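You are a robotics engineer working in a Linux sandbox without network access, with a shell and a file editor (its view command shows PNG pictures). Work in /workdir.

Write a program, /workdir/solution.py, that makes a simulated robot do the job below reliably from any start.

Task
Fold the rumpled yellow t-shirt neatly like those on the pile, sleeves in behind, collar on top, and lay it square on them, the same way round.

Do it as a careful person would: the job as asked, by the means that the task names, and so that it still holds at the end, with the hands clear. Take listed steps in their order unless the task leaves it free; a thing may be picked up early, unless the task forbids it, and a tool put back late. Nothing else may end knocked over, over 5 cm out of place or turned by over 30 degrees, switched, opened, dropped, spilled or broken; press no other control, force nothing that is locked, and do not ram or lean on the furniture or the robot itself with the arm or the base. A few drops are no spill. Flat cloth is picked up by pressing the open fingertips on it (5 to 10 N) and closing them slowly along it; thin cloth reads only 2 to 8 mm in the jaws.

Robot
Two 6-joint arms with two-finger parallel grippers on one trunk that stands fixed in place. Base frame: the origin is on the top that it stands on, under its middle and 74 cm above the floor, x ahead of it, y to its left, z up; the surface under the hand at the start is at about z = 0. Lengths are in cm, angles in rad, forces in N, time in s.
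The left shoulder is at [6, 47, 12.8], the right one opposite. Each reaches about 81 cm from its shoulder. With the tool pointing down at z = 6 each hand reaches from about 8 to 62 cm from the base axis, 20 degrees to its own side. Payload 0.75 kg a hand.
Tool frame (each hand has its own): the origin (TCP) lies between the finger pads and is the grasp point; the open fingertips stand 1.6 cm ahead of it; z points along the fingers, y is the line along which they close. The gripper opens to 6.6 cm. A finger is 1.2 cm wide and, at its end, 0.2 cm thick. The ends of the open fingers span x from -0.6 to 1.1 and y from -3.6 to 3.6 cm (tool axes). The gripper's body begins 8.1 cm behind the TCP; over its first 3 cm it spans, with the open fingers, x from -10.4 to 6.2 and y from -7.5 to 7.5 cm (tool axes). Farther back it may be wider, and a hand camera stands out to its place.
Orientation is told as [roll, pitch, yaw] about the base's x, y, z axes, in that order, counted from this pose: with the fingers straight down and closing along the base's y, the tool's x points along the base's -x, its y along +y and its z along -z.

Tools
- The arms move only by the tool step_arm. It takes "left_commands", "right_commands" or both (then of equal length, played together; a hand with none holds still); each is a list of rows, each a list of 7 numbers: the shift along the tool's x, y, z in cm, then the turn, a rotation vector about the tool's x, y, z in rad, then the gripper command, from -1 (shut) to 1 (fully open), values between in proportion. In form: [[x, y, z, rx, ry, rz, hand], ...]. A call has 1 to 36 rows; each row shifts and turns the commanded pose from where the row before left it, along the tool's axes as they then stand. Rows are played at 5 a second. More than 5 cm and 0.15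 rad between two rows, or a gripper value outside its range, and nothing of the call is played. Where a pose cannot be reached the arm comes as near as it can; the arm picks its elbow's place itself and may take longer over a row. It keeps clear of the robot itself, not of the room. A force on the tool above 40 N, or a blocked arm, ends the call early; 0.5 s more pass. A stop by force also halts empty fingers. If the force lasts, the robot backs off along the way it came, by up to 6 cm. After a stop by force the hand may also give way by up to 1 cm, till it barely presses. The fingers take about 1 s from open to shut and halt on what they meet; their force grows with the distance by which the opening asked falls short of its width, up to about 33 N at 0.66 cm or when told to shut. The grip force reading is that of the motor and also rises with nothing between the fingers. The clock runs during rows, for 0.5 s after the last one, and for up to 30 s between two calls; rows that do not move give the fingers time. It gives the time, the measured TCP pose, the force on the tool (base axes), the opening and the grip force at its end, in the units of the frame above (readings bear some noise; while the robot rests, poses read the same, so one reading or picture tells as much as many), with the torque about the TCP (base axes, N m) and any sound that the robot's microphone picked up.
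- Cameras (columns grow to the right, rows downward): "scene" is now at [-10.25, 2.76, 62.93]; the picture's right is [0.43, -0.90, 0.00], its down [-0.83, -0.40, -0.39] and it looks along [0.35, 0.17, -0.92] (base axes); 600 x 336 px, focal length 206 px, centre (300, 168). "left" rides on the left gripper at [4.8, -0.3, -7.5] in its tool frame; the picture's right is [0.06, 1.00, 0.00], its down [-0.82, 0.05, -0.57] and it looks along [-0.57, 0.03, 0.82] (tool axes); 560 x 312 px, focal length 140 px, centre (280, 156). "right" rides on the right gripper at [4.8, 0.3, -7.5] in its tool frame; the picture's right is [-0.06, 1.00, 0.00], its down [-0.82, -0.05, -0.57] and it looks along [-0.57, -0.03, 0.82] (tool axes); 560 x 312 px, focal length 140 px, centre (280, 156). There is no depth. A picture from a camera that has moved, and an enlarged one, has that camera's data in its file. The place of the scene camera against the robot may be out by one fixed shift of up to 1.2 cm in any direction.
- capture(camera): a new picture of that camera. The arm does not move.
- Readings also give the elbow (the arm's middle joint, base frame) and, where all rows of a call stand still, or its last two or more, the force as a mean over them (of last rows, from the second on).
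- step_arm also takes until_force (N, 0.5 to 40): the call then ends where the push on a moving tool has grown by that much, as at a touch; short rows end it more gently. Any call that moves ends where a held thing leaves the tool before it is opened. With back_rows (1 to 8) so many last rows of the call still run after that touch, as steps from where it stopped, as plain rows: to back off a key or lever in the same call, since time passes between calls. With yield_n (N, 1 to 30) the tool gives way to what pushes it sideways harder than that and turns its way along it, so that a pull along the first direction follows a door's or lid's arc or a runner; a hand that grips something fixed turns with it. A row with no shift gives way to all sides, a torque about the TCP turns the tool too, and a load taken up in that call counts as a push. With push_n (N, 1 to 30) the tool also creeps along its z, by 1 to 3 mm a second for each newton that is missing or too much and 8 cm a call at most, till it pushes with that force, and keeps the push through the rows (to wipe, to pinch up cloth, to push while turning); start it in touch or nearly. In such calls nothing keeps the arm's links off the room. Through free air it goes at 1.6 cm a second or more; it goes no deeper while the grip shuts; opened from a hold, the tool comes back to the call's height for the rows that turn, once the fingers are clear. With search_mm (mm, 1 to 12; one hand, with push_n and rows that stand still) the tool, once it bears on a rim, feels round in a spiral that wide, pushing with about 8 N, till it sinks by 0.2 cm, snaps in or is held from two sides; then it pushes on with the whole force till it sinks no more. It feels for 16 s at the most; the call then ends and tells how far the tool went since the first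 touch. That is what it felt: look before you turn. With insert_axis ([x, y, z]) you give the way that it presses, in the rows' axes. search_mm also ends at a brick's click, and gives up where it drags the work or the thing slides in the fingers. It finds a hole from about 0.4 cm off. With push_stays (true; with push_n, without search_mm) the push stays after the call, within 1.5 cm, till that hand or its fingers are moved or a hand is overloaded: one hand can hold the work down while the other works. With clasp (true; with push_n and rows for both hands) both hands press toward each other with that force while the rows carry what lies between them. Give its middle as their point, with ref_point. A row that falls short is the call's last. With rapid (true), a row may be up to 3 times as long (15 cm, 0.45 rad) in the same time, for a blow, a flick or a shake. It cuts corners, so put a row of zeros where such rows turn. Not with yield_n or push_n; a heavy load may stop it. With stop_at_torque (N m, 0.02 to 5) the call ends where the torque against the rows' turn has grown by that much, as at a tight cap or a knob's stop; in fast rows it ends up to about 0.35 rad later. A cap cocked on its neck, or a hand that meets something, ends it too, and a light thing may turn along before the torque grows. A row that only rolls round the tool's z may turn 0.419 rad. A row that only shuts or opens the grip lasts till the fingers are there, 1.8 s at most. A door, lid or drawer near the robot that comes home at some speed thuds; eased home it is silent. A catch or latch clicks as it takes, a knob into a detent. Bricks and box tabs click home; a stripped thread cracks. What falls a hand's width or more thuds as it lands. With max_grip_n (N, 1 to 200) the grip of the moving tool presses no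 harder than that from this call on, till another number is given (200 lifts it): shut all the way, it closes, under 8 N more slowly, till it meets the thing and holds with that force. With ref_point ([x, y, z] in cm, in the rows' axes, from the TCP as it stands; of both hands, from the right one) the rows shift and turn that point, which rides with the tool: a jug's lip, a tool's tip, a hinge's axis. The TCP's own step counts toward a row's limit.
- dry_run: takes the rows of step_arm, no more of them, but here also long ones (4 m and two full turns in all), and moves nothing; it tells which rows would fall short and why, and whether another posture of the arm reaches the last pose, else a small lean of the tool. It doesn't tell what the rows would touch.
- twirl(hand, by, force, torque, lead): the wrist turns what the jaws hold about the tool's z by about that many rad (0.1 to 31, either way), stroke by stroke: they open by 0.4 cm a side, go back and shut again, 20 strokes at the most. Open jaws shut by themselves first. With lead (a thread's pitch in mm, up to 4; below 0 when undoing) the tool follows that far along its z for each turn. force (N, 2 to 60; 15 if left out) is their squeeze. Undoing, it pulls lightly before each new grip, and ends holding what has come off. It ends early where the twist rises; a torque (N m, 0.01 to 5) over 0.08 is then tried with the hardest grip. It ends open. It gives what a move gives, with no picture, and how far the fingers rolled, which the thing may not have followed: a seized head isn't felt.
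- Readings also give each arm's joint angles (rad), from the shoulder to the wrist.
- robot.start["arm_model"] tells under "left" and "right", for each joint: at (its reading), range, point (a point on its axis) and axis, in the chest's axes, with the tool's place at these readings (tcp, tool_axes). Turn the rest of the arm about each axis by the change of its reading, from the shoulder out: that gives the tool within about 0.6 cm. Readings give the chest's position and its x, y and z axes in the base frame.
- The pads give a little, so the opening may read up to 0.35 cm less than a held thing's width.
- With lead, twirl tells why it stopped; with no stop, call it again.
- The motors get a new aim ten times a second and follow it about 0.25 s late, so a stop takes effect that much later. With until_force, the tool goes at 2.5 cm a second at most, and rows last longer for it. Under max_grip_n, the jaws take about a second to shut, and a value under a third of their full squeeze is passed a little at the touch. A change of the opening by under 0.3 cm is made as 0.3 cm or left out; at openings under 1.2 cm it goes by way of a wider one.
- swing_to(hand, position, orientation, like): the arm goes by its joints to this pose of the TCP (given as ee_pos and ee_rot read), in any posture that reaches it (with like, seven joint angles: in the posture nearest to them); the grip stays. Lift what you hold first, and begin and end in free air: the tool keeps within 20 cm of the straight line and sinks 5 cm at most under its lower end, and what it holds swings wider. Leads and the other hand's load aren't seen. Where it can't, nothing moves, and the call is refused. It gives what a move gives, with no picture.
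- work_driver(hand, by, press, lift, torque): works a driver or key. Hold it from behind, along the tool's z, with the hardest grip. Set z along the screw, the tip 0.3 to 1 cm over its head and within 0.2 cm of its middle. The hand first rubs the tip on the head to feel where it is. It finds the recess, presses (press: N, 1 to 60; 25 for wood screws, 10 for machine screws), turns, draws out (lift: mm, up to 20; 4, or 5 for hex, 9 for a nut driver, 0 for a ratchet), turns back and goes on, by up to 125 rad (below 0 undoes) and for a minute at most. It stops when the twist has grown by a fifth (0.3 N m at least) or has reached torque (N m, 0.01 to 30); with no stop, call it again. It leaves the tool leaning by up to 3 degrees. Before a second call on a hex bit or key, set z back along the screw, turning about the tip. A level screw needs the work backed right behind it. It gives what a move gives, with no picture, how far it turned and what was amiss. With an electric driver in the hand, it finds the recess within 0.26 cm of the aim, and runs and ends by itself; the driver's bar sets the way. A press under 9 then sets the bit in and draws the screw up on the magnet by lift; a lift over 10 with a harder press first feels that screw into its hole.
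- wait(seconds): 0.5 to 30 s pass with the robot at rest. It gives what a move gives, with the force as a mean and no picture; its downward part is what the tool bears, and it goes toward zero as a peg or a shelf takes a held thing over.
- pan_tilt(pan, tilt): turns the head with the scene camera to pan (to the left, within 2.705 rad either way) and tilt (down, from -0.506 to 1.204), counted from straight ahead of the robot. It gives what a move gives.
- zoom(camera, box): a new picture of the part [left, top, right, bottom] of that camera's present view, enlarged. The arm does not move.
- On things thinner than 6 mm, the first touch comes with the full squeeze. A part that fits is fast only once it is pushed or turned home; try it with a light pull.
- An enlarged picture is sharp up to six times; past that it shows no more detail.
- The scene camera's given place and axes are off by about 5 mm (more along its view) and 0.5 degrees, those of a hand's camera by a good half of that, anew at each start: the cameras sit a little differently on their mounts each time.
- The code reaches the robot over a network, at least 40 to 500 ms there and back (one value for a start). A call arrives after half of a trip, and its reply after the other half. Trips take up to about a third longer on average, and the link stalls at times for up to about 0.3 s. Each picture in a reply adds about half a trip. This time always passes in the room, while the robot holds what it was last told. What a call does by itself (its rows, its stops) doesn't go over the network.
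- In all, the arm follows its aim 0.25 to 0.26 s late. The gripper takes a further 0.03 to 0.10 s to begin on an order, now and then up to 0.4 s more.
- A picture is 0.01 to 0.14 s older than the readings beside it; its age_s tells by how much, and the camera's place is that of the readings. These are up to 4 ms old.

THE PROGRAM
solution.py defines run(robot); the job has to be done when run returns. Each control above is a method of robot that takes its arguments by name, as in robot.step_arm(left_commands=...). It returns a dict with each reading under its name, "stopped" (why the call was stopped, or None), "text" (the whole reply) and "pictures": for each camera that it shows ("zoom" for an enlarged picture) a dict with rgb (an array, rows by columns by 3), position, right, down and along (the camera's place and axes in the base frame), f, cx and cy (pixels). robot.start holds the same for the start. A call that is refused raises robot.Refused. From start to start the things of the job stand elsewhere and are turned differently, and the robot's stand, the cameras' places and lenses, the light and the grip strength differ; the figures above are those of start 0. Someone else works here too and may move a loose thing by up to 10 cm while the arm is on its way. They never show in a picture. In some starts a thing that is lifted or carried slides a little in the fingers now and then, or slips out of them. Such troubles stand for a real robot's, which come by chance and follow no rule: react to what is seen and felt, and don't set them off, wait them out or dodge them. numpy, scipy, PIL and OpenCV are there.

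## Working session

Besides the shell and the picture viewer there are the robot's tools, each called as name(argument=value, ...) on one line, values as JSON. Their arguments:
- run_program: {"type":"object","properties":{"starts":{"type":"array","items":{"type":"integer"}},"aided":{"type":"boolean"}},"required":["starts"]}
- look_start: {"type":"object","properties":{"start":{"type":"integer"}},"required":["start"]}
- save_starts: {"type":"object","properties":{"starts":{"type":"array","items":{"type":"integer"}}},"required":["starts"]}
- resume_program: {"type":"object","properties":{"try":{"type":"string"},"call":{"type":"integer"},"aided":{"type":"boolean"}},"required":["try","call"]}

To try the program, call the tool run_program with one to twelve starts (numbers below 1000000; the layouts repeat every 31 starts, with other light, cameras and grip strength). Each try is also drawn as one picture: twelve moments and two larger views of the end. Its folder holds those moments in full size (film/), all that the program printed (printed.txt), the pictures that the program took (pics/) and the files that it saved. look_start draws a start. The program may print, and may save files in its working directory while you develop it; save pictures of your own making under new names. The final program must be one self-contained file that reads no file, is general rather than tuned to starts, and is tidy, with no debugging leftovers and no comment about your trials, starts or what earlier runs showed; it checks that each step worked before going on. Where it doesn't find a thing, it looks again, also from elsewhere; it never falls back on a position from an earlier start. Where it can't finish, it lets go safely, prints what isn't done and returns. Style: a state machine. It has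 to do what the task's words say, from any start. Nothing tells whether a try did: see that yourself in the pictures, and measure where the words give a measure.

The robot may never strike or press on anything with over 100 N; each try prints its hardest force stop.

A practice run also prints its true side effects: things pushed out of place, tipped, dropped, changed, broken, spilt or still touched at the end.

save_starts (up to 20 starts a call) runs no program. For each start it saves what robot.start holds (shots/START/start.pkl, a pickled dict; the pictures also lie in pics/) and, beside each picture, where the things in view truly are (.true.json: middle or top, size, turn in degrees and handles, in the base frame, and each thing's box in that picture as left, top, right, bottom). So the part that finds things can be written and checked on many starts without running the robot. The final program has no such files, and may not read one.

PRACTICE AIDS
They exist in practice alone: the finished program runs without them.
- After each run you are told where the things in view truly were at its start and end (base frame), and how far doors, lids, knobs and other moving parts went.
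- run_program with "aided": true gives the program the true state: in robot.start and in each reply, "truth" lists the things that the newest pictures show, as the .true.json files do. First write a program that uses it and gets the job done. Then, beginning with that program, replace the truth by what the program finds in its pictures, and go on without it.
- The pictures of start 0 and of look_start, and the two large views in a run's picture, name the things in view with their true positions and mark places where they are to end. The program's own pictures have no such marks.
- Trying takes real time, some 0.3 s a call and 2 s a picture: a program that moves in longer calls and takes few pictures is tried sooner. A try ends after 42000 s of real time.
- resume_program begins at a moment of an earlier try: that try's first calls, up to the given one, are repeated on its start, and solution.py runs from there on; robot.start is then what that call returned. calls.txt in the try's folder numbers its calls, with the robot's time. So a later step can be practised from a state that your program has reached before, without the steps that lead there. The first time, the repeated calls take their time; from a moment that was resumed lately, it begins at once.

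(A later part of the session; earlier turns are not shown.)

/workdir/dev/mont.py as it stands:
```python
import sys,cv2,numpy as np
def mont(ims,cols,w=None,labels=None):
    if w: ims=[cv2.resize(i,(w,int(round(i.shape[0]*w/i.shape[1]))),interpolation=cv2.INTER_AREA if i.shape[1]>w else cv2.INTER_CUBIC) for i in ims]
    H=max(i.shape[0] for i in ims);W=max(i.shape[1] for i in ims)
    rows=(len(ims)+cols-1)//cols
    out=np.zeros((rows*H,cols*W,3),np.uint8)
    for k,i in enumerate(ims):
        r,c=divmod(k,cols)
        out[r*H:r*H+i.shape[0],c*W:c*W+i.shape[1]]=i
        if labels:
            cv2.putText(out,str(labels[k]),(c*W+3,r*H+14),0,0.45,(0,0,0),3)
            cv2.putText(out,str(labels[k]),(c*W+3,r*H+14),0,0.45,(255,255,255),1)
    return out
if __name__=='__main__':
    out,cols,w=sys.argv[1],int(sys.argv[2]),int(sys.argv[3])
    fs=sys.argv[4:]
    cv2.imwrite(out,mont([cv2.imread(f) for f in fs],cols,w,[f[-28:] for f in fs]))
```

```bash
cd /workdir; cat src/e_room.py
```

```text
# ---------------------------------------------------------------- the camera, the pile and the table

TABLE_GRID = Grid((-30, -70), (75, 70), 2)
CLOTH_HEIGHT = 0.5


def fingertip_pixel(view, backdrop, tip, axes):
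    """Where the end of the shut fingers shows against the backdrop, or None."""
    expected = view.pixel(tip)
    along = unit(expected - view.pixel(tip - 4 * axes[:, 2]))
    per_cm = view.f / np.linalg.norm(tip - view.position)
    pixels = np.stack(np.indices(view.rgb.shape[:2])[::-1], -1) + 0.5
    before = backdrop.sample(backdrop.rgb, view.position + 50 * view.ray(pixels))
    ratio = ((cv2.GaussianBlur(view.rgb, (0, 0), 1.5) + 8.0) / (before + 8.0)).min(-1)
    ratio = np.clip(200 * ratio, 0, 200).astype(np.uint8)
    near = np.linalg.norm(pixels - expected, axis=-1) < 5 * per_cm
    if near.sum() < 100:
        return None
    limit = cv2.threshold(ratio[near], 0, 1, cv2.THRESH_OTSU)[0]
    fingers = patches(opened(near & (ratio <= limit), 5), per_cm ** 2)
    if not fingers:
        return None
    found = pixels[fingers[0]]
    reach = found @ along
    end = found[reach > reach.max() - 0.35 * per_cm].mean(0)
    end += along * (reach.max() - end @ along)
    return end if np.linalg.norm(end - expected) < 4 * per_cm else None


def camera_correction(sightings):
    """The shift and turn of the scene camera that best explain (picture, point, pixel) sightings."""
    def residuals(correction):
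        misses = []
        for picture, point, pixel in sightings:
            view = View(picture, correction)
            misses.append((view.pixel(point) - pixel) * np.linalg.norm(point - view.position) / view.f / 0.35)
        return np.concatenate(misses)

    spread = np.array([1.0, 1.0, 1.0, 0.012, 0.012, 0.012])
    best = least_squares(lambda x: np.concatenate([residuals(x * spread), x]), np.zeros(6),
                         loss="soft_l1", f_scale=1.5).x * spread
    return best, float(np.median(np.linalg.norm(residuals(best).reshape(-1, 2), axis=1)) * 0.35)


class Pile:
    """The stack of folded shirts; its frame lies in the middle of the top one."""

    HALF_SIZE = np.array([9.2, 11.2])
    PRINT = np.array([0.0, -4.8])
    HEIGHT = 6.2

    def __init__(self, frame):
        self.frame = frame

    def corners(self, margin=0.0, height=HEIGHT):
        ring = self.frame.world(np.array([(1, 1), (-1, 1), (-1, -1), (1, -1)]) * (self.HALF_SIZE + margin))
        return np.vstack([at_height(ring, height), at_height(ring, 0.0)])

    def distance(self, points):
        return box_distance(self.frame.local(points), self.HALF_SIZE + 0.5)

    def shift_from(self, other):
        return float(np.linalg.norm(self.corners() - other.corners(), axis=1).max())


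def top_of_pile(view):
    """The yellow patches at the pile's height that bear a print: (cloth, print) pairs of regions."""
    grid = Grid(TABLE_GRID.low, (75, 70), 5)
    cloth = view.sample(255 * yellow(view.rgb).astype(np.uint8), at_height(grid.points(), Pile.HEIGHT)) > 127
    colours = view.sample(view.rgb, at_height(grid.points(), Pile.HEIGHT))
    found = []
    for patch in patches(cloth, 200 * grid.per_cm ** 2):
        marks = opened(patch & ~cloth & (colours.max(-1) > 0.4 * np.median(colours[patch & cloth][:, 0])), 7)
        marks = patches(widened(marks, 9), 35 * grid.per_cm ** 2)
        if marks:
            found.append((Region(grid, patch), Region(grid, marks[0])))
    return sorted(found, key=lambda pair: -pair[1].area)


def fit_pile(view, cloth, mark):
    """Fits the top shirt's edges that face away from the camera, with the print off its middle."""
    along = np.linspace(-0.7, 0.7, 12)[:, None]
    outwards = np.repeat([(1, 0), (-1, 0), (0, -1), (0, 1)], len(along), axis=0)
    rim = (outwards + np.tile(along, (4, 1)) * outwards[:, ::-1]) * (Pile.HALF_SIZE - (0.3, 0.4))

    def residuals(values):
        frame = Frame(values[:2], values[2] / 10)
        gaps = cloth.distance(frame.world(rim))
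        hides_side = ((rim - frame.local(view.position)) * outwards).sum(-1) > 2
        gaps = np.where(hides_side, gaps, np.maximum(gaps, 0) + 0.1 * np.minimum(gaps, 0))
        return np.concatenate([gaps, np.tile(frame.local(mark.centre) - Pile.PRINT, 12)])

    starts = [np.array([*Frame(mark.centre, angle).world(-Pile.PRINT), 10 * angle])
              for angle in np.radians(np.arange(0, 360, 6))]
    start = min(starts, key=lambda values: np.minimum(np.abs(residuals(values)), 3).sum())
    best = least_squares(residuals, start, loss="cauchy", f_scale=0.6, diff_step=1e-3)
    return Pile(Frame(best.x[:2], wrapped(best.x[2] / 10))), float(np.abs(best.fun).mean())


class Table:
    """How far a point is from the table's edge and from the things that stand on it."""

    def __init__(self, view):
        floor = at_height(TABLE_GRID.points(), 0.0)
        cloth = widened(view.sample(255 * yellow(view.rgb).astype(np.uint8), floor) > 0, 9)
        tone = np.log(cv2.medianBlur(view.sample(view.rgb, floor), 5) + 6.0)
        change = tone - np.median(tone[widened(cloth, 21) & ~cloth], axis=0)
        light = change.mean(-1)
        hue = np.linalg.norm(change - light[..., None], axis=-1)
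        bare = patches(opened((np.abs(light + 0.2) < 0.8) & (hue < 0.12 - 0.1 * np.minimum(light, 0)), 5))[0]
        top = TABLE_GRID.filled(cv2.convexHull(TABLE_GRID.points()[bare].astype(np.float32))[:, 0])
        things = opened(top & ~bare & ~cloth, 9)
        things |= np.linalg.norm(floor, axis=-1) < POST_FOOT_RADIUS
        for shoulder in SHOULDER.values():
            things |= np.linalg.norm(floor[..., :2] - shoulder[:2], axis=-1) < ARM_FOOT_RADIUS
        self.top, self.things = Region(TABLE_GRID, top), Region(TABLE_GRID, things)


class Sight:
    """The shirt as one close-up shows it: its silhouette, where that is its own edge, its print and its ridges."""

    WHOLE_PRINT, STEEP_SHADE = 38.0, 0.15

    def __init__(self, view, silhouette, plain, height):
        self.view, self.silhouette, self.plain = view, silhouette, plain
        per_cm = silhouette.grid.per_cm
        points = silhouette.grid.points()
        colours = view.sample(view.rgb, at_height(points, height))
        lit = colours.max(-1) > 0.4 * np.median(colours[silhouette.mask][:, 0])
        marks = opened((silhouette.field < -0.7) & ~yellow(colours) & lit, 7)
        groups = patches(widened(marks, 15))
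        self.print = points[marks & groups[0]] if groups else np.zeros((0, 2))
        self.print_middle = None
        if len(self.print) > self.WHOLE_PRINT * per_cm ** 2:
            self.print_middle = np.array(cv2.minEnclosingCircle(self.print.astype(np.float32))[0])
        bare = ~widened(~yellow(colours), 9) & (silhouette.field < -1.0)
        light = np.log(colours[..., :2].sum(-1) + 10.0)
        shade = cv2.GaussianBlur(light * bare, (0, 0), 2.6) / (cv2.GaussianBlur(1.0 * bare, (0, 0), 2.6) + 1e-6)
        self.ridges = points[bare & (np.hypot(*np.gradient(shade)) * per_cm > self.STEEP_SHADE)]

    def area_of(self, points, frame, middle, half_size):
        """The area that those of some points of the silhouette's grid cover which lie in a rectangle of a frame."""
        inside = box_distance(frame.local(points) - middle, half_size) < 0
        return float(inside.sum()) / self.silhouette.grid.per_cm ** 2

    def wrinkles(self, trunk):
        """The area of the ridges on a trunk, short of its seams and rounded edges."""
        left, right = (min(trunk.reach(way, -trunk.length / 2) - 2, 12) for way in (-1, 1))
        return self.area_of(self.ridges, trunk.frame, ((right - left) / 2, -2 - trunk.length / 2),
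                            ((right + left) / 2, trunk.length / 2 - 5))

    def collars(self, reach=10.0):
        """The likely collars whose outline is in plain view."""
        hidden = self.silhouette.outline[~self.plain]
        return [(error, frame) for error, frame in likely_collars(self.silhouette, reach)
                if (np.linalg.norm(hidden - frame.origin, axis=1) < 6).sum() < 12]

    def collar_above_print(self, reach):
        """The frame of the collar that fits with the place of the print, or None."""
        if self.print_middle is None:
            return None
        for error, collar in likely_collars(self.silhouette, reach):
            if error < 0.36 and np.linalg.norm((collar.local(self.print_middle) + (0, PRINT_DEPTH)) / (4, 2.5)) < 1:
                return collar
        return None

    def neck(self, angle):
        """The frame at the neck of a folded shirt that points about this way, or None."""
        if self.print_middle is None:
            return None
        frame = Frame(self.print_middle, angle)
        outline = frame.local(self.silhouette.outline)
        frame = frame.moved((0, outline[farthest(outline, 1, 1, 0)[0], 1] + 0.3))
        collar = self.collar_above_print(8)
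        if collar is not None and np.linalg.norm(collar.origin - frame.origin) < 3.5:
            return Frame(collar.origin, angle)
        return frame

    def trunk(self, neck, folded=()):
        return Trunk(self.silhouette.outline, self.plain, neck, folded)


class Eyes:
    """The scene camera and what it has shown of the pile and the table."""

    PAN, TILT = 0.0, 1.2
    PILE_MARGIN = 1.2

    def __init__(self, robot):
        self.robot = robot
        self.correction, self.calibrated = np.zeros(6), False
        self.overview = self.pile = self.table = None

    def turn_head(self, pan=PAN, tilt=TILT):
        self.robot.pan_tilt(pan=pan, tilt=tilt)

    def capture(self):
        self.overview = View(self.robot.capture(camera="scene")["pictures"]["scene"], self.correction)
        return self.overview

    def enlarge(self, points, margin):
        """The raw picture of the part of the view that holds these points."""
        around = np.reshape(points, (-1, 1, 3)) + margin * np.array([(1, 1, 0), (1, -1, 0), (-1, 1, 0), (-1, -1, 0)])
        pixels = self.overview.pixel(around.reshape(-1, 3))
        size = np.array(self.overview.rgb.shape[1::-1])
        low = np.clip(pixels.min(0), 0, size - 20)
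        high = np.clip(pixels.max(0), low + 20, size)
        return self.robot.zoom(camera="scene", box=[*low.tolist(), *high.tolist()])["pictures"]["zoom"]

    def close_up(self, points, margin):
        return View(self.enlarge(points, margin), self.correction)

    def find_pile(self, tolerance=0.8):
        """Looks for the pile in the newest overview, near where it was; keeps the last sighting if it is covered."""
        found = [fit_pile(self.overview, *pair) for pair in top_of_pile(self.overview)]
        found = [(pile, error) for pile, error in found if self.pile is None or pile.shift_from(self.pile) < 18]
        pile, error = min(found, key=lambda entry: entry[1], default=(None, math.inf))
        if error < tolerance:
            self.pile = pile
        return error

    def behind_pile(self, margin):
        """The part of the table that the pile hides."""
        corners = self.overview.on_plane(self.overview.pixel(self.pile.corners(margin)), CLOTH_HEIGHT * UP, UP)
        return Region(TABLE_GRID, TABLE_GRID.filled(cv2.convexHull(corners[:, :2].astype(np.float32))[:, 0]))

    def _cloth(self, view, grid, height):
        mask = yellow(view.rgb) & ~view.covered_by(self.pile.corners(self.PILE_MARGIN))
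        mask = view.sample(255 * mask.astype(np.uint8), at_height(grid.points(), height)) > 127
        return patches(opened(mask, 3), 30 * grid.per_cm ** 2)

    def find_shirt(self, height=CLOTH_HEIGHT):
        """The shirt beside the pile, or None if the newest overview does not show it."""
        rough = self._cloth(self.overview, TABLE_GRID, height)
        if not rough:
            return None
        points = TABLE_GRID.points()[rough[0]]
        view = self.close_up(at_height(points[::7], 0.0), 4)
        grid = Grid(points.min(0) - 8, points.max(0) + 8, 6)
        fine = self._cloth(view, grid, height)
        if not fine:
            return None
        silhouette = Region(grid, fine[0])
        room = np.minimum(self.behind_pile(self.PILE_MARGIN).distance(silhouette.outline),
                          -self.table.top.distance(silhouette.outline))
        return Sight(view, silhouette, room > 0.6, height)
```

```bash
cd /workdir; cat src/c_vision.py; cat dev/layer.py; cat dev/variants.py; cat dev/build.py
```

```text
# ---------------------------------------------------------------- pictures

class View:
    """One picture with its camera, put right by a shift and a small turn of the camera."""

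    def __init__(self, picture, correction=np.zeros(6)):
        self.rgb = np.asarray(picture["rgb"])
        self.position = np.asarray(picture["position"], float) + correction[:3]
        self.axes = np.array([picture[key] for key in ("right", "down", "along")], float).T @ turn(correction[3:])
        self.f = float(picture["f"])
        self.centre = np.array([picture["cx"], picture["cy"]], float)

    def pixel(self, points):
        local = (np.asarray(points, float) - self.position) @ self.axes
        return self.centre + self.f * local[..., :2] / np.maximum(local[..., 2:], 1e-3)

    def ray(self, pixels):
        return unit(at_height((np.asarray(pixels, float) - self.centre) / self.f, 1.0) @ self.axes.T)

    def on_plane(self, pixels, point, normal):
        rays = self.ray(pixels)
        return self.position + rays * (((point - self.position) @ normal) / (rays @ normal))[..., None]

    def sample(self, image, points):
        """The values of an image of this view at a 2-D array of points in the room."""
        where = np.clip(self.pixel(points) - 0.5, -1e4, 1e4).astype(np.float32)
        return cv2.remap(image, where[..., 0], where[..., 1], cv2.INTER_LINEAR)

    def covered_by(self, corners):
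        """The pixels inside the convex hull of some points in the room."""
        mask = np.zeros(self.rgb.shape[:2], np.uint8)
        if ((corners - self.position) @ self.axes[:, 2]).min() > 1:
            cv2.fillConvexPoly(mask, cv2.convexHull(np.round(self.pixel(corners) - 0.5).astype(np.int32)), 1)
        return mask > 0


class Grid:
    """A raster over a rectangle of a plane; rows run along the first coordinate."""

    def __init__(self, low, high, per_cm):
        self.low, self.per_cm = np.asarray(low, float), per_cm
        self.shape = tuple(np.ceil((np.asarray(high) - self.low) * per_cm).astype(int))

    def points(self, cells=None):
        if cells is None:
            cells = np.stack(np.indices(self.shape), -1)
        return self.low + cells / self.per_cm

    def cells(self, points):
        return (np.asarray(points, float)[..., :2] - self.low) * self.per_cm

    def filled(self, polygon):
        mask = np.zeros(self.shape, np.uint8)
        cv2.fillPoly(mask, [np.round(16 * self.cells(polygon)[:, ::-1]).astype(np.int32)], 1, shift=4)
        return mask > 0


class Region:
    """A patch of a plane, with its outline and the signed distance from it (negative inside)."""

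    def __init__(self, grid, mask):
        self.grid, self.mask = grid, mask
        inside = mask.astype(np.uint8)
        outer = cv2.distanceTransform(1 - inside, cv2.DIST_L2, cv2.DIST_MASK_PRECISE)
        inner = cv2.distanceTransform(inside, cv2.DIST_L2, cv2.DIST_MASK_PRECISE)
        self.field = cv2.GaussianBlur(np.where(mask, 0.5 - inner, outer - 0.5) / grid.per_cm, (0, 0), 0.8)
        contour = max(cv2.findContours(inside, cv2.RETR_EXTERNAL, cv2.CHAIN_APPROX_NONE)[0], key=len)
        self.outline = resampled(grid.points(contour[:, 0, ::-1]), 0.25)
        self.area = mask.sum() / grid.per_cm ** 2
        self.centre = grid.points(np.argwhere(mask).mean(0))

    def distance(self, points):
        cells = self.grid.cells(points)
        held = np.clip(cells, 0, np.array(self.grid.shape) - 1.001)
        whole = held.astype(int)
        i, j = whole[..., 0], whole[..., 1]
        a, b = held[..., 0] - i, held[..., 1] - j
        field = self.field
        return ((field[i, j] * (1 - b) + field[i, j + 1] * b) * (1 - a)
                + (field[i + 1, j] * (1 - b) + field[i + 1, j + 1] * b) * a
                + np.abs(cells - held).sum(-1) / self.grid.per_cm)

    def nearest_edge(self, point):
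        return self.outline[np.linalg.norm(self.outline - point, axis=1).argmin()]


def resampled(polygon, spacing):
    """Evenly spaced points round a closed polygon."""
    closed = np.vstack([polygon, polygon[:1]])
    along = np.concatenate([[0], np.cumsum(np.linalg.norm(np.diff(closed, axis=0), axis=1))])
    marks = np.linspace(0, along[-1], max(3, round(along[-1] / spacing)), endpoint=False)
    return np.stack([np.interp(marks, along, closed[:, k]) for k in (0, 1)], -1)


def yellow(rgb):
    """The pixels of the cloth's colour, in light and in shade."""
    red, green, blue = cv2.split(cv2.GaussianBlur(rgb.astype(np.float32), (0, 0), 0.8))
    return ((np.minimum(red, 1.25 * green) - blue > 0.27 * red + 5) & (green < 1.13 * red) & (green > 0.48 * red))


def opened(mask, size):
    kernel = cv2.getStructuringElement(cv2.MORPH_ELLIPSE, (size, size))
    return cv2.morphologyEx(mask.astype(np.uint8), cv2.MORPH_OPEN, kernel) > 0


def widened(mask, size):
    return cv2.dilate(mask.astype(np.uint8), cv2.getStructuringElement(cv2.MORPH_ELLIPSE, (size, size))) > 0


def patches(mask, least=1):
    """The connected parts of a mask with their holes filled, the largest first."""
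    contours = cv2.findContours(mask.astype(np.uint8), cv2.RETR_EXTERNAL, cv2.CHAIN_APPROX_NONE)[0]
    return [cv2.drawContours(np.zeros(mask.shape, np.uint8), [contour], -1, 1, cv2.FILLED) > 0
            for contour in sorted(contours, key=cv2.contourArea, reverse=True) if cv2.contourArea(contour) >= least]


# ================================================================ development layer
import os, re, sys, time, traceback
np.set_printoptions(precision=1, suppress=True, linewidth=220)


class Spy:
    def __init__(S, r): S.r = r; S.start = r.start; S.Refused = r.Refused; S.n = 0; S.t = r.start.get('time', 0); S.last = None; S.times = open('times.txt', 'w')
    def __getattr__(S, k):
        f = getattr(S.r, k)
        def g(**a):
            t = time.time(); o = f(**a); S.n += 1; dt = time.time() - t
            S.times.write('%d %s %d %.1f %.0f\n' % (S.n, k, len(a.get('left_commands') or a.get('right_commands') or ()), o.get('time', S.t) - S.t, dt)); S.times.flush()
            if dt > 330: print('   SLOW', S.n, k, '%.1f s sim %.0f s real' % (o.get('time', S.t) - S.t, dt), flush=True)
            S.t = o.get('time', S.t)
            if k in ('step_arm', 'swing_to'):
                S.last = o; extra = [l for l in o.get('text', '').split('\n') if not re.match(r'(time|left_|right_|chest|head|left joints|right joints)', l)]
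                if extra: print('   TEXT', S.n, ' / '.join(extra)[:330], flush=True)
            return o
        return g


class Canvas:
    def __init__(S, view, frame, half=32, ppc=7, z=0.4):
        S.f = frame; S.half = half; S.ppc = ppc; t = (np.arange(2 * half * ppc) + .5) / ppc - half
        S.im = view.sample(view.rgb, at_height(S.f.world(np.stack(np.meshgrid(t, -t), -1)), z))[..., ::-1].copy()
    def px(S, p): l = S.f.local(p); return np.round(np.stack([l[..., 0] + S.half, S.half - l[..., 1]], -1) * S.ppc - .5).astype(np.int32)
    def dot(S, p, col, r=3):
        for q in np.atleast_2d(S.px(np.array(p))): cv2.circle(S.im, tuple(map(int, q)), r, col, -1)


class DevHands(Hands):
    def pinch(S, poses, opening, layers=1):
        a = S.arms; j = S.job; S.L = {s: [] for s in poses}; flush = a.flush; t = j.robot.t
        if layers == 8 and j.V.get('roll'):
            R = turn(j.V['roll'] * -at_height(j.trunk.frame.u, 0.0)); poses = {s: (p, R @ A) for s, (p, A) in poses.items()}
        def logged():
            flush()
            for s, (p, _) in poses.items():
                shut = a.opening[s] == 0
                S.L[s].append('z%.1f F%.0f' % (a.place(s)[2], a.reading[s + '_ft_force'][2]) + (' e%s W%.2f' % ((a.place(s) - p)[:2], a.width(s)) if shut else ''))
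            if layers >= 4 and not j.puppet and all(a.opening[s] == 0 for s in poses):
                for s in poses: S.job.save('grip_' + s, j.robot.capture(camera=s)['pictures'][s]['rgb'][:, 124:436, ::-1].copy())
        a.flush = logged
        try: super().pinch(poses, opening, layers)
        except Setback:
            if not (j.V.get('lenient') and all(a.holds_cloth(s) for s in poses)): raise
        finally:
            a.flush = flush
            for s, (p, A) in poses.items():
                print('     press %s r=%.0f tilt=%.0f' % (s[0], np.linalg.norm((p - SHOULDER[s])[:2]), np.degrees(np.linalg.norm(lean_of(A)))), '>'.join(S.L[s]), '%.0fs' % (j.robot.t - t), flush=True)
                j.dots.append((a.place(s), (0, 0, 255)))
    def carry(S, leg, speed, rest=0):
        a = S.arms; j = S.job
        if j.V.get('verbose'):
            c = [max(float(pose_costs(s, *leg[s][k], j.eyes.pile, leg[OTHER[s]][k][0] if len(leg) == 2 else None)) for s in leg) for k in range(len(next(iter(leg.values()))))]
            if max(c) > 6: print('     costs', np.round(c))
        super().carry(leg, speed, rest)
        if j.V.get('verbose') == 1: print('     carry', j.clock(), ' | '.join('%s %s lag%s w%.2f q%s' % (s[0], a.place(s), a.lag(s), a.width(s), np.array(a.reading[s + '_joint angles'])[[0, 1, 3, 4, 5, 6]]) for s in leg))
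        if j.last_move in (State.LAY_ON_PILE, State.FOLD_IN_HALF) and not j.puppet:
            q = (a.place('left') + a.place('right')) / 2; j.snap('held', at_height(q, q[2] / 2 + 2), 22, SIDES if rest else ())
    def lay(S, leg, speed, exact=1):
        super().lay(leg, speed, exact); a = S.arms; j = S.job
        print('     laid', j.clock(), ' | '.join('%s err%s w%.2f' % (s[0], a.place(s) - leg[s][-1][0], a.width(s)) for s in leg), flush=True); j.dots = j.dots[-2:] * (j.last_move is State.FOLD_SECOND_SIDE) + [(a.place(s), (255, 0, 0)) for s in leg]


class Dev(Job):
    def __init__(S, robot, V, puppet=None):
        super().__init__(Spy(robot)); S.V = V; S.hands = DevHands(S.arms); S.hands.job = S; S.t0 = time.time(); S.k = 0; S.dots = []; S.puppet = puppet
        for k, v in V.items():
            for o in (S, S.hands):
                if hasattr(o, k): setattr(o, k, v)
            if k in globals(): globals()[k] = np.array(v) if isinstance(v, list) else v
        find = S.eyes.find_pile
        def logged(*a):
            p = S.eyes.pile; e = find(*a); d = S.eyes.pile.shift_from(p) if p else 0
            if a or d > .5 or e > .3: print('   find_pile err %.2f shift %.1f' % (e, d))
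            return e
        S.eyes.find_pile = logged
        for st in State: setattr(S, st.value, S.wrap(st, getattr(S, st.value)))
    def clock(S): return '[%d] %.0fs/%.0f' % (S.robot.n, S.robot.t, time.time() - S.t0)
    def wrap(S, st, f):
        def g():
            if st is not State.ASSESS: print(S.clock(), st.name, flush=True)
            try: r = f()
            except (Setback, S.robot.Refused):
                a = S.arms; print('   SETBACK', S.clock(), ' | '.join('%s %s w%.2f q%s' % (s[0], a.place(s), a.width(s), np.array(a.reading[s + '_joint angles'])[[0, 1, 3, 4, 5, 6]]) for s in SIDES), flush=True)
                if not S.puppet: S.snap('setback')
                raise
            if S.puppet: S.puppet.after(st, S)
            return r
        return g
    def save(S, tag, im): S.k += 1; cv2.imwrite(f'd{S.k:02d}_{tag}.png', im)
    def snap(S, tag, pt=None, m=20, hands=()):
        e = S.eyes
        if pt is None: S.save(tag, S.robot.capture(camera='scene')['pictures']['scene']['rgb'][:, 130:470, ::-1].copy())
        else: S.save(tag, e.enlarge(np.array([pt + m * UP * .7, pt - m * UP * .7]), m * .6)['rgb'][:, 132:468, ::-1].copy())
        for s in hands: S.save(tag + '_' + s, S.robot.capture(camera=s)['pictures'][s]['rgb'][:, 100:460, ::-1].copy())
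    def calibrate(S):
        if S.puppet: S.eyes.turn_head(); S.hands.go(Hands.REST, dict.fromkeys(SIDES, 0.0)); S.eyes.calibrated = True; return State.ASSESS
        r = super().calibrate(); print('   cal', [round(float(x), 4) for x in S.eyes.correction]); return r
    def _cheapest(S, options):
        t = time.process_time()
        try: best = super()._cheapest(options)
        except OutOfReach:
            print('   no plan', [(round(float(o[0]), 1), round(Plan(S.eyes.pile, *o[1]).cost, 1)) for o in options]); raise
        S.plan = p = best[0]
        print('   plan', [round(float(o[0]), 1) for o in options], round(p.cost, 1), [(x.world((0, -21)).round().tolist(), round(math.degrees(x.angle))) if isinstance(x, Frame) else x for x in best[1:]],
              {s[0]: [(round(math.degrees(yaw_of(R))), round(math.degrees(np.linalg.norm(lean_of(R))))) for _, R in [p.starts[s]] + [l[s][-1] for l in p.legs]] for s in p.starts}, '%.1fs' % (time.process_time() - t), flush=True)
        if S.puppet: S.puppet.planned(S, best)
        return best
    def _packet_level(S):
        g = S.V.get('outer'); t = S.trunk
        return super()._packet_level() if g is None else max(t.top_at(-7.3), t.top_at(7.3)) + g - S.PACKET_OPENING / 2
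    def _leave_on_pile(S):
        if S.V.get('sweep'): S.hands.let_go(SIDES, S.V['sweep'][0], S.V['sweep'][1] * S.eyes.pile.frame.v)
        else: super()._leave_on_pile()
    def _judge_packet(S):
        r = super()._judge_packet()
        if S.V.get('lenient') and S.trunk is not None and S.trunk.length < 30: return State.LAY_ON_PILE
        return r
    def _draw_trail(S):
        r = super()._draw_trail()
        if S.puppet: S.puppet.trail(*r)
        return r
    def assess(S):
        S.trunk = None; folded = S.folded; first = S.survey is None; r = super().assess(); s = S.sight; t = S.trunk
        if first: print('   pile', S.eyes.pile.frame.origin, '%.0f' % math.degrees(S.eyes.pile.frame.angle), 'strips', {f'{k[0]}{k[1][0]}': (round(c, 1), F.world((0, -21)).round().tolist(), round(math.degrees(F.angle))) for k, (c, F) in S.survey.strips.items()})
        o = '%s look area %.0f print %.0f' % (S.clock(), s.silhouette.area, len(s.print) / 36)
        if not S.folded: o += ' collar %.2f hems %s' % (likely_collars(s.silhouette)[0][0], [round(h[0], 1) for h in likely_hems(s.silhouette)[:2]])
        if t: o += ' | folded %s len %.1f top %.1f hem(r %.2f s %.2f) ' % (folded, t.length, t.top, t.hem.roughness, t.hem.slope) + ' '.join('side%d(%.1f..%.1f r %.2f b %.1f%s)' % (w, t.reach(w, -5), t.reach(w, -40), e.roughness, e.bulge, '' if e.seen else ' unseen') for w, e in t.sides.items()) + ' print %s wr %.0f' % (t.frame.local(s.print_middle), s.wrinkles(t))
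        print(o, flush=True)
        if t:
            C = Canvas(s.view, t.frame.moved((0, -21)), 26, 9, .8) if t.length > 28 else Canvas(s.view, t.frame.moved((0, -11)), 18, 13, 1.3)
            for u in (-9.45, 9.45): C.dot(t.frame.world([(u, v) for v in range(-44, 3, 3)]), (255, 255, 255), 1)
            C.dot(t.frame.origin, (0, 255, 0), 2)
        else: C = Canvas(s.view, Frame(s.silhouette.centre, 0))
        for p, c in S.dots[-4:]: C.dot(p[:2], c)
        S.dots = []; S.save('look_' + r.value, C.im); return r
    def check_pile(S):
        r = super().check_pile()
        if not S.puppet:
            e = S.eyes; e.capture(); Pf = e.pile.frame; v = e.close_up(at_height(Pf.origin, 7), 17); C = Canvas(v, Pf, 20, 11, 8); C.dot(resampled(e.pile.corners()[:4, :2], 1.5), (0, 0, 255), 1); S.save('end', C.im)
            print('   END pile', [round(float(x), 2) for x in (*Pf.origin, Pf.angle)], r)
        return r
    def done(S):
        super().done()
        if not S.puppet:
            s = 'left' if S.eyes.pile.frame.origin[1] > 0 else 'right'; q = at_height(S.eyes.pile.frame.origin, 7); S.hands.go({s: outward(s, q + at_height(10 * unit((SHOULDER[s] - q)[:2]), 9), .9)})
            S.save('side', S.robot.capture(camera=s)['pictures'][s]['rgb'][:, 124:436, ::-1].copy()); S.hands.park()


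def run(robot):
    out = sys.stdout; sys.stdout = open('log.txt', 'w'); no = int((re.findall(r'start(\d+)', os.getcwd()) or [0])[-1]); V = {**BASE, **VAR.get(no % 31, {})}; print(VAR.get(no % 31))
    puppet = Puppet(robot, True, V) if V.get('air') else None; job = Dev(puppet or robot, V, puppet)
    try: job.run()
    except Exception: traceback.print_exc(file=sys.stdout); print('CRASH', job.clock())
    print('FINISHED', job.clock(), 'setbacks', job.setbacks); sys.stdout.flush(); sys.stdout = out


BASE = dict(air=0, verbose=1, TIME_LIMIT=118, MOST_SETBACKS=2, refolds=3, lenient=1)
HIGH = dict(HALF_FOLD_RISE=[(25.5, 4), (27, 10), (29, 17.5)], HALF_FOLD_SLOPE=[(24, 17.7), (18, 17), (12.5, 14), (7.5, 10), (3.2, 5.5), (0, 1.5)])
LOW = dict(HALF_FOLD_TRAVEL=23.0, HALF_FOLD_RISE=[(25, 4), (29, 8.5), (35, 12)], HALF_FOLD_SLOPE=[(24, 12.3), (15, 12.3), (9, 12), (5.5, 9), (2.5, 5.3), (0, 1.5)])
RIM, ASTRIDE, SWEPT = dict(outer=-0.3), dict(outer=1.0, PACKET_OPENING=5.0, roll=0.12), dict(sweep=(2.4, 3.0))
VAR = {25: {}, 9: {**RIM}, 24: {**ASTRIDE, **SWEPT}, 4: {**HIGH, 'PACKET_OPENING': 5.8}, 5: {**LOW, **RIM, **SWEPT},
       14: {**ASTRIDE}, 30: {**HIGH, **RIM}, 21: {**LOW, **ASTRIDE, 'roll': 0, **SWEPT}, 12: {**SWEPT, 'PACKET_OPENING': 3.6},
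       15: {**HIGH, **ASTRIDE, **SWEPT}, 19: {**LOW}, 13: {**RIM, 'PACKET_OPENING': 5.5}}
import glob,sys
s=''.join(open(f).read() for f in sorted(glob.glob('/workdir/src/*.py')))
open('/workdir/dev/sol.py','w').write(s)
d=s+''.join(open('/workdir/dev/'+f).read() for f in('layer.py','puppet.py','variants.py'))
open('/workdir/dev/devsol.py','w').write(d)
if 'dev' in sys.argv: open('/workdir/solution.py','w').write(d)
if 'final' in sys.argv: open('/workdir/solution.py','w').write(s)
```

```bash
cd /workdir; cat dev/sheet.py; cat dev/puppet.py | head -80; for s in 21 19 5; do ls runs/015_start$s | grep '^d' | tr '\n' ' '; echo; done
```

```text
import sys,glob,cv2,numpy as np,re
sys.path.insert(0,'/workdir/dev')
from mont import mont
# sheet.py run starts(comma) regex cols width
run,starts,pat,cols,w=sys.argv[1],sys.argv[2].split(','),sys.argv[3],int(sys.argv[4]),int(sys.argv[5])
ims=[];lab=[]
for s in starts:
    for f in sorted(glob.glob(f'/workdir/runs/{run}_start{s}/d[0-9]*.png')):
        n=f.split('/')[-1][1:-4]
        if re.search(pat,n): im=cv2.imread(f); ims.append(cv2.resize(im,(w,w),interpolation=cv2.INTER_AREA)); lab.append(f'{s}:{n}')
cv2.imwrite('/workdir/view/a.png',mont(ims,cols,None,lab)); print(len(ims))


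class Puppet:
    """Paints a make-believe shirt into the pictures and lifts low poses clear of the real one."""
    def __init__(S, r, air, V):
        S.r = r; S.air = air; S.V = V; S.Refused = r.Refused; S.shape = None; S.mark = None; S.cmd = {}; S.shut = {}; S.start = S.fix(dict(r.start)); S.heap = None
        for s in SIDES: S.sync(s, S.start)
    def up(S, p): return p + UP * 9 * np.clip(1 - p[2] / 25, 0, 1) * S.air
    def down(S, p): return p - UP * 9 * np.clip(1 - (p[2] - 9) / 16, 0, 1) * S.air
    def axes(S, o, s): return Rotation.from_euler('xyz', o[s + '_ee_rot']).as_matrix() @ TOOL_DOWN
    def sync(S, s, o): S.cmd[s] = np.array(o[s + '_ee_pos'], float), S.axes(o, s)
    def fix(S, o):
        for s in SIDES:
            if s + '_ee_pos' in o: o[s + '_ee_pos'] = S.down(np.array(o[s + '_ee_pos'], float)).tolist()
            if S.shut.get(s) and s + '_grip_width' in o: o[s + '_grip_width'] = 1.2
        return o
    def pan_tilt(S, **k): return S.fix(S.r.pan_tilt(**k))
    def wait(S, **k):
        o = S.fix(S.r.wait(**k))
        for s in SIDES: S.sync(s, o)
        return o
    def swing_to(S, **k):
        o = S.fix(S.r.swing_to(**k)); S.cmd[k['hand']] = np.array(k['position']), Rotation.from_euler('xyz', k['orientation']).as_matrix() @ TOOL_DOWN; return o
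    def step_arm(S, **k):
        for s in SIDES:
            rows = []
            for r in k.get(s + '_commands', []):
                p, R = S.cmd[s]; q = p + R @ r[:3]; d = R.T @ (S.up(q) - S.up(p)); rows.append([*d.tolist(), *r[3:]]); S.cmd[s] = q, R @ turn(r[3:6]); S.shut[s] = r[6] == -1
            if rows: k[s + '_commands'] = rows
        return S.fix(S.r.step_arm(**k))
    def paint(S, p):
        p = dict(p); v = View(p); im = v.rgb.copy()
        if S.shape is not None:
            m = widened(yellow(im) & ~v.covered_by(S.pile.corners(1.2)), 9) & ~v.covered_by(S.pile.corners(1.2)); ring = widened(m, 15) & ~m & ~v.covered_by(S.pile.corners(1.2))
            if m.any(): im[widened(m, 9) & ~v.covered_by(S.pile.corners(1.2))] = np.median(im[ring], 0)
            for poly in S.shape: cv2.fillPoly(im, [np.round(16 * (v.pixel(at_height(poly, .5)) - .5)).astype(np.int32)], (220, 170, 50), cv2.LINE_AA, 4)
            off = S.table.top.distance(v.on_plane(np.stack(np.indices(im.shape[:2])[::-1], -1) + .5, .5 * UP, UP)) > 0.2; im[off] = v.rgb[off]
            if S.mark is not None: cv2.fillPoly(im, [v.pixel(at_height(S.mark + 4.4 * direction(np.linspace(0, 6.28, 30)), .5)).astype(np.int32)], (200, 60, 120))
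        p['rgb'] = im; return p
    def capture(S, **k): o = S.fix(S.r.capture(**k)); o['pictures'] = {c: S.paint(p) for c, p in o['pictures'].items()}; return o
    def zoom(S, **k): o = S.fix(S.r.zoom(**k)); o['pictures'] = {c: S.paint(p) for c, p in o['pictures'].items()}; return o
    def planned(S, job, best): S.pile = job.eyes.pile; S.table = job.eyes.table
    def trail(S, side, F): S.first = side; S.mark = None; S.shape = [F.world([(-1, 0), (1, 0), (7, -25), (5, -41), (0, -45), (-7, -30)])]
    def after(S, st, job):
        G = job.laid_in; O = resampled(OUTLINE, .4)
        if st is State.SHAKE_OUT:
            e = {s: job.plan.legs[-1][s][-1][0][:2] for s in SIDES}; a, b = e[S.first], e[OTHER[S.first]]; back = unit(job.plan.legs[-1][S.first][0][0][:2] - a)
            g = 1 if np.cross(at_height(b - a, 0), at_height(back, 0))[2] > 0 else -1; c, h = np.array([-23. * g, -12]), np.array([13.5 * g, -41.5])
            F = Frame((0, 0), heading(b - a) - heading(Frame((0, 0), 0).world(h - c))); F = Frame((a + b) / 2 - F.world((c + h) / 2), F.angle); W = F.world(O); d = (W - a) @ back
            S.shape = [W - np.minimum(d, 0)[:, None] * back, W - (np.maximum(d, 0) + 2 * np.minimum(d, 0))[:, None] * back]; S.mark = F.world((0, -12)) if g > 0 else None; S.flip = g < 0
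        elif st in (State.LAY_BY_SHOULDERS, State.LAY_BY_HEM):
            if st is State.LAY_BY_SHOULDERS and (S.flip or S.V.get('hem')): O[:, 1] = np.minimum(O[:, 1], -4)
            S.shape = [G.world(O)]; S.mark = G.world((0, -14.6))
        elif st in (State.FOLD_FIRST_SIDE, State.FOLD_SECOND_SIDE):
            for w in job.folded: O[:, 0] = w * np.minimum(w * O[:, 0], 9.45)
            S.shape = [G.world(O)]; S.mark = G.world((0, -14.6))
        elif st is State.FOLD_IN_HALF:
            O[:, 0] = np.clip(O[:, 0], -9.45, 9.45); O[:, 1] = np.maximum(O[:, 1], -21.5); G = G.moved((0, -25.5)); S.shape = [G.world(O)]; S.mark = G.world((0, -14.6))
        elif st is State.LAY_ON_PILE: S.shape = []; S.mark = None
d01_look_shake_out.png d02_look_lay_by_shoulders.png d03_look_fold_first_side.png d04_look_fold_second_side.png d05_look_fold_in_half.png d06_grip_left.png d07_grip_right.png d08_grip_left.png d09_grip_right.png d10_grip_left.png d11_grip_right.png d12_held.png d13_held.png d14_held.png d15_look_lay_on_pile.png d16_grip_left.png d17_grip_right.png d18_grip_left.png d19_grip_right.png d20_grip_left.png d21_grip_right.png d22_held.png d23_held.png d24_held_left.png d25_held_right.png d26_held.png d27_held.png d28_end.png d29_setback.png 
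d01_look_shake_out.png d02_look_lay_by_shoulders.png d03_look_fold_first_side.png d04_look_fold_second_side.png d05_look_fold_in_half.png d06_grip_left.png d07_grip_right.png d08_held.png d09_held.png d10_held.png d11_look_lay_on_pile.png d12_grip_left.png d13_grip_right.png d14_grip_left.png d15_grip_right.png d16_grip_left.png d17_grip_right.png d18_held.png d19_held.png d20_held_left.png d21_held_right.png d22_held.png d23_held.png d24_end.png d25_setback.png 
d01_look_shake_out.png d02_look_lay_by_shoulders.png d03_look_fold_first_side.png d04_look_fold_second_side.png d05_look_fold_in_half.png d06_grip_left.png d07_grip_right.png d08_grip_left.png d09_grip_right.png d10_held.png d11_held.png d12_held.png d13_setback.png d14_look_lay_on_pile.png d15_grip_left.png d16_grip_right.png d17_grip_left.png d18_grip_right.png d19_grip_left.png d20_grip_right.png d21_held.png d22_held.png d23_held_left.png d24_held_right.png d25_held.png d26_held.png d27_end.png d28_side.png 
```

```bash
cd /workdir; grep -v 'carry\|strips' runs/015_start21/log.txt | cut -c1-250 | tail -40
```

```text
     press l r=55 tilt=5 z3.1 F4>z0.3 F10>z0.3 F10 e[0.1 0. ] W0.28>z2.3 F-5>z3.8 F-5>z3.1 F2>z0.3 F12>z0.2 F12 e[0.1 0.1] W0.34>z2.5 F-4>z3.9 F-5>z3.1 F3>z0.3 F11>z0.3 F13 e[ 0.2 -0.1] W0.32 31s
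     press r r=45 tilt=5 z3.1 F3>z0.3 F6>z0.2 F11 e[-0.2  0.1] W0.30>z3.2 F-4>z4.7 F-4>z3.3 F3>z0.3 F8>z0.2 F13 e[0.2 0.3] W0.50>z0.2 F13 e[0.2 0.3] W0.50>z0.2 F14 e[0.2 0.3] W0.50>z0.2 F14 e[0.2 0.3] W0.50>z0.2 F12 e[0.2 0.3] W0.50>z0.2 F12 e[0.2 0.
     laid [103] 189s/7575 l err[0.1 0.2 0.5] w0.31 | r err[ 0.1 -0.6 -0.5] w0.49
[109] 198s/7641 look area 409 print 53 | folded (1, -1) len 19.9 top 0.4 hem(r 0.10 s 0.09) side-1(10.5..7.7 r 0.46 b 0.5) side1(12.7..9.9 r 0.28 b 0.2) print [  0.1 -14.4] wr 4
[109] 198s/7641 LAY_ON_PILE
   plan [0.0] 2.2 [] {'l': [(-157, 25), (-73, 60), (-73, 24)], 'r': [(23, 25), (107, 48), (107, 24)]} 0.3s
     press l r=50 tilt=25 z3.3 F4>z0.5 F6>z0.4 F16>z0.5 F12 e[-0.4  0.3] W0.14>z2.7 F-5>z4.1 F-4>z3.1 F2>z0.4 F2>z0.3 F13>z0.3 F17 e[0.4 0.2] W0.82>z2.4 F-6>z3.9 F-5>z3.2 F2>z0.6 F3>z0.3 F14>z0.3 F14 e[-0.2 -0. ] W0.53 38s
     press r r=49 tilt=25 z3.5 F2>z0.3 F6>z0.3 F18>z0.3 F10 e[-0.4  0.1] W0.00>z2.9 F-5>z4.3 F-5>z3.1 F1>z0.7 F4>z0.5 F11>z0.5 F15 e[0.2 1. ] W0.00>z2.4 F-4>z3.8 F-5>z3.1 F1>z0.8 F6>z0.6 F15>z0.5 F12 e[0.1 0.9] W0.38 38s
   find_pile err 0.57 shift 0.0
     laid [148] 254s/8705 l err[0.  0.1 0.2] w0.32 | r err[-0.2  0.   0.1] w0.30
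[149] 257s/8763 CHECK_PILE
   END pile [10.65, -20.41, 0.29] State.DONE
[153] 261s/8919 DONE
The shirt lies folded on the pile.
   TEXT 154 right hand out of reach, approached as far as the arm can: row 8 (row 8: the arm can't take that pose from this posture; short by 0.6 cm and 0.017 rad)
   SETBACK [154] 265s/8979 l [32.7 46.7 23.7] w2.39 q[ 0.  -0.3  1.8  0.   1.6  0.1] | r [  9.6 -30.6  16. ] w2.38 q[ 0.3 -1.4  2.8  0.8  1.3 -1.1]
Traceback (most recent call last):
  File "solution.py", line 1873, in run
    try: job.run()
         ~~~~~~~^^
  File "solution.py", line 1324, in run
    getattr(self, state.value)()
    ~~~~~~~~~~~~~~~~~~~~~~~~~~^^
  File "solution.py", line 1802, in g
    try: r = f()
             ~^^
  File "solution.py", line 1866, in done
    s = 'left' if S.eyes.pile.frame.origin[1] > 0 else 'right'; q = at_height(S.eyes.pile.frame.origin, 7); S.hands.go({s: outward(s, q + at_height(10 * unit((SHOULDER[s] - q)[:2]), 9), .9)})
                                                                                                            ~~~~~~~~~~^^^^^^^^^^^^^^^^^^^^^^^^^^^^^^^^^^^^^^^^^^^^^^^^^^^^^^^^^^^^^^^^^^^^^^^^^
  File "solution.py", line 973, in go
    self.arms.move({side: self._route(side, *pose) for side, pose in poses.items()}, openings=openings)
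    ~~~~~~~~~~~~~~^^^^^^^^^^^^^^^^^^^^^^^^^^^^^^^^^^^^^^^^^^^^^^^^^^^^^^^^^^^^^^^^^^^^^^^^^^^^^^^^^^^^^
  File "solution.py", line 276, in move
    self.flush()
    ~~~~~~~~~~^^
  File "solution.py", line 253, in flush
    raise Setback("a hand fell short of its pose")
<run_path>.Setback: a hand fell short of its pose
CRASH [155] 265s/8987
FINISHED [155] 265s/8987 setbacks 0
```

```bash
cd /workdir; python dev/sheet.py 015 21,19,5,25,30 'look_fold|look_lay_on' 5 390
```

```text
20
```

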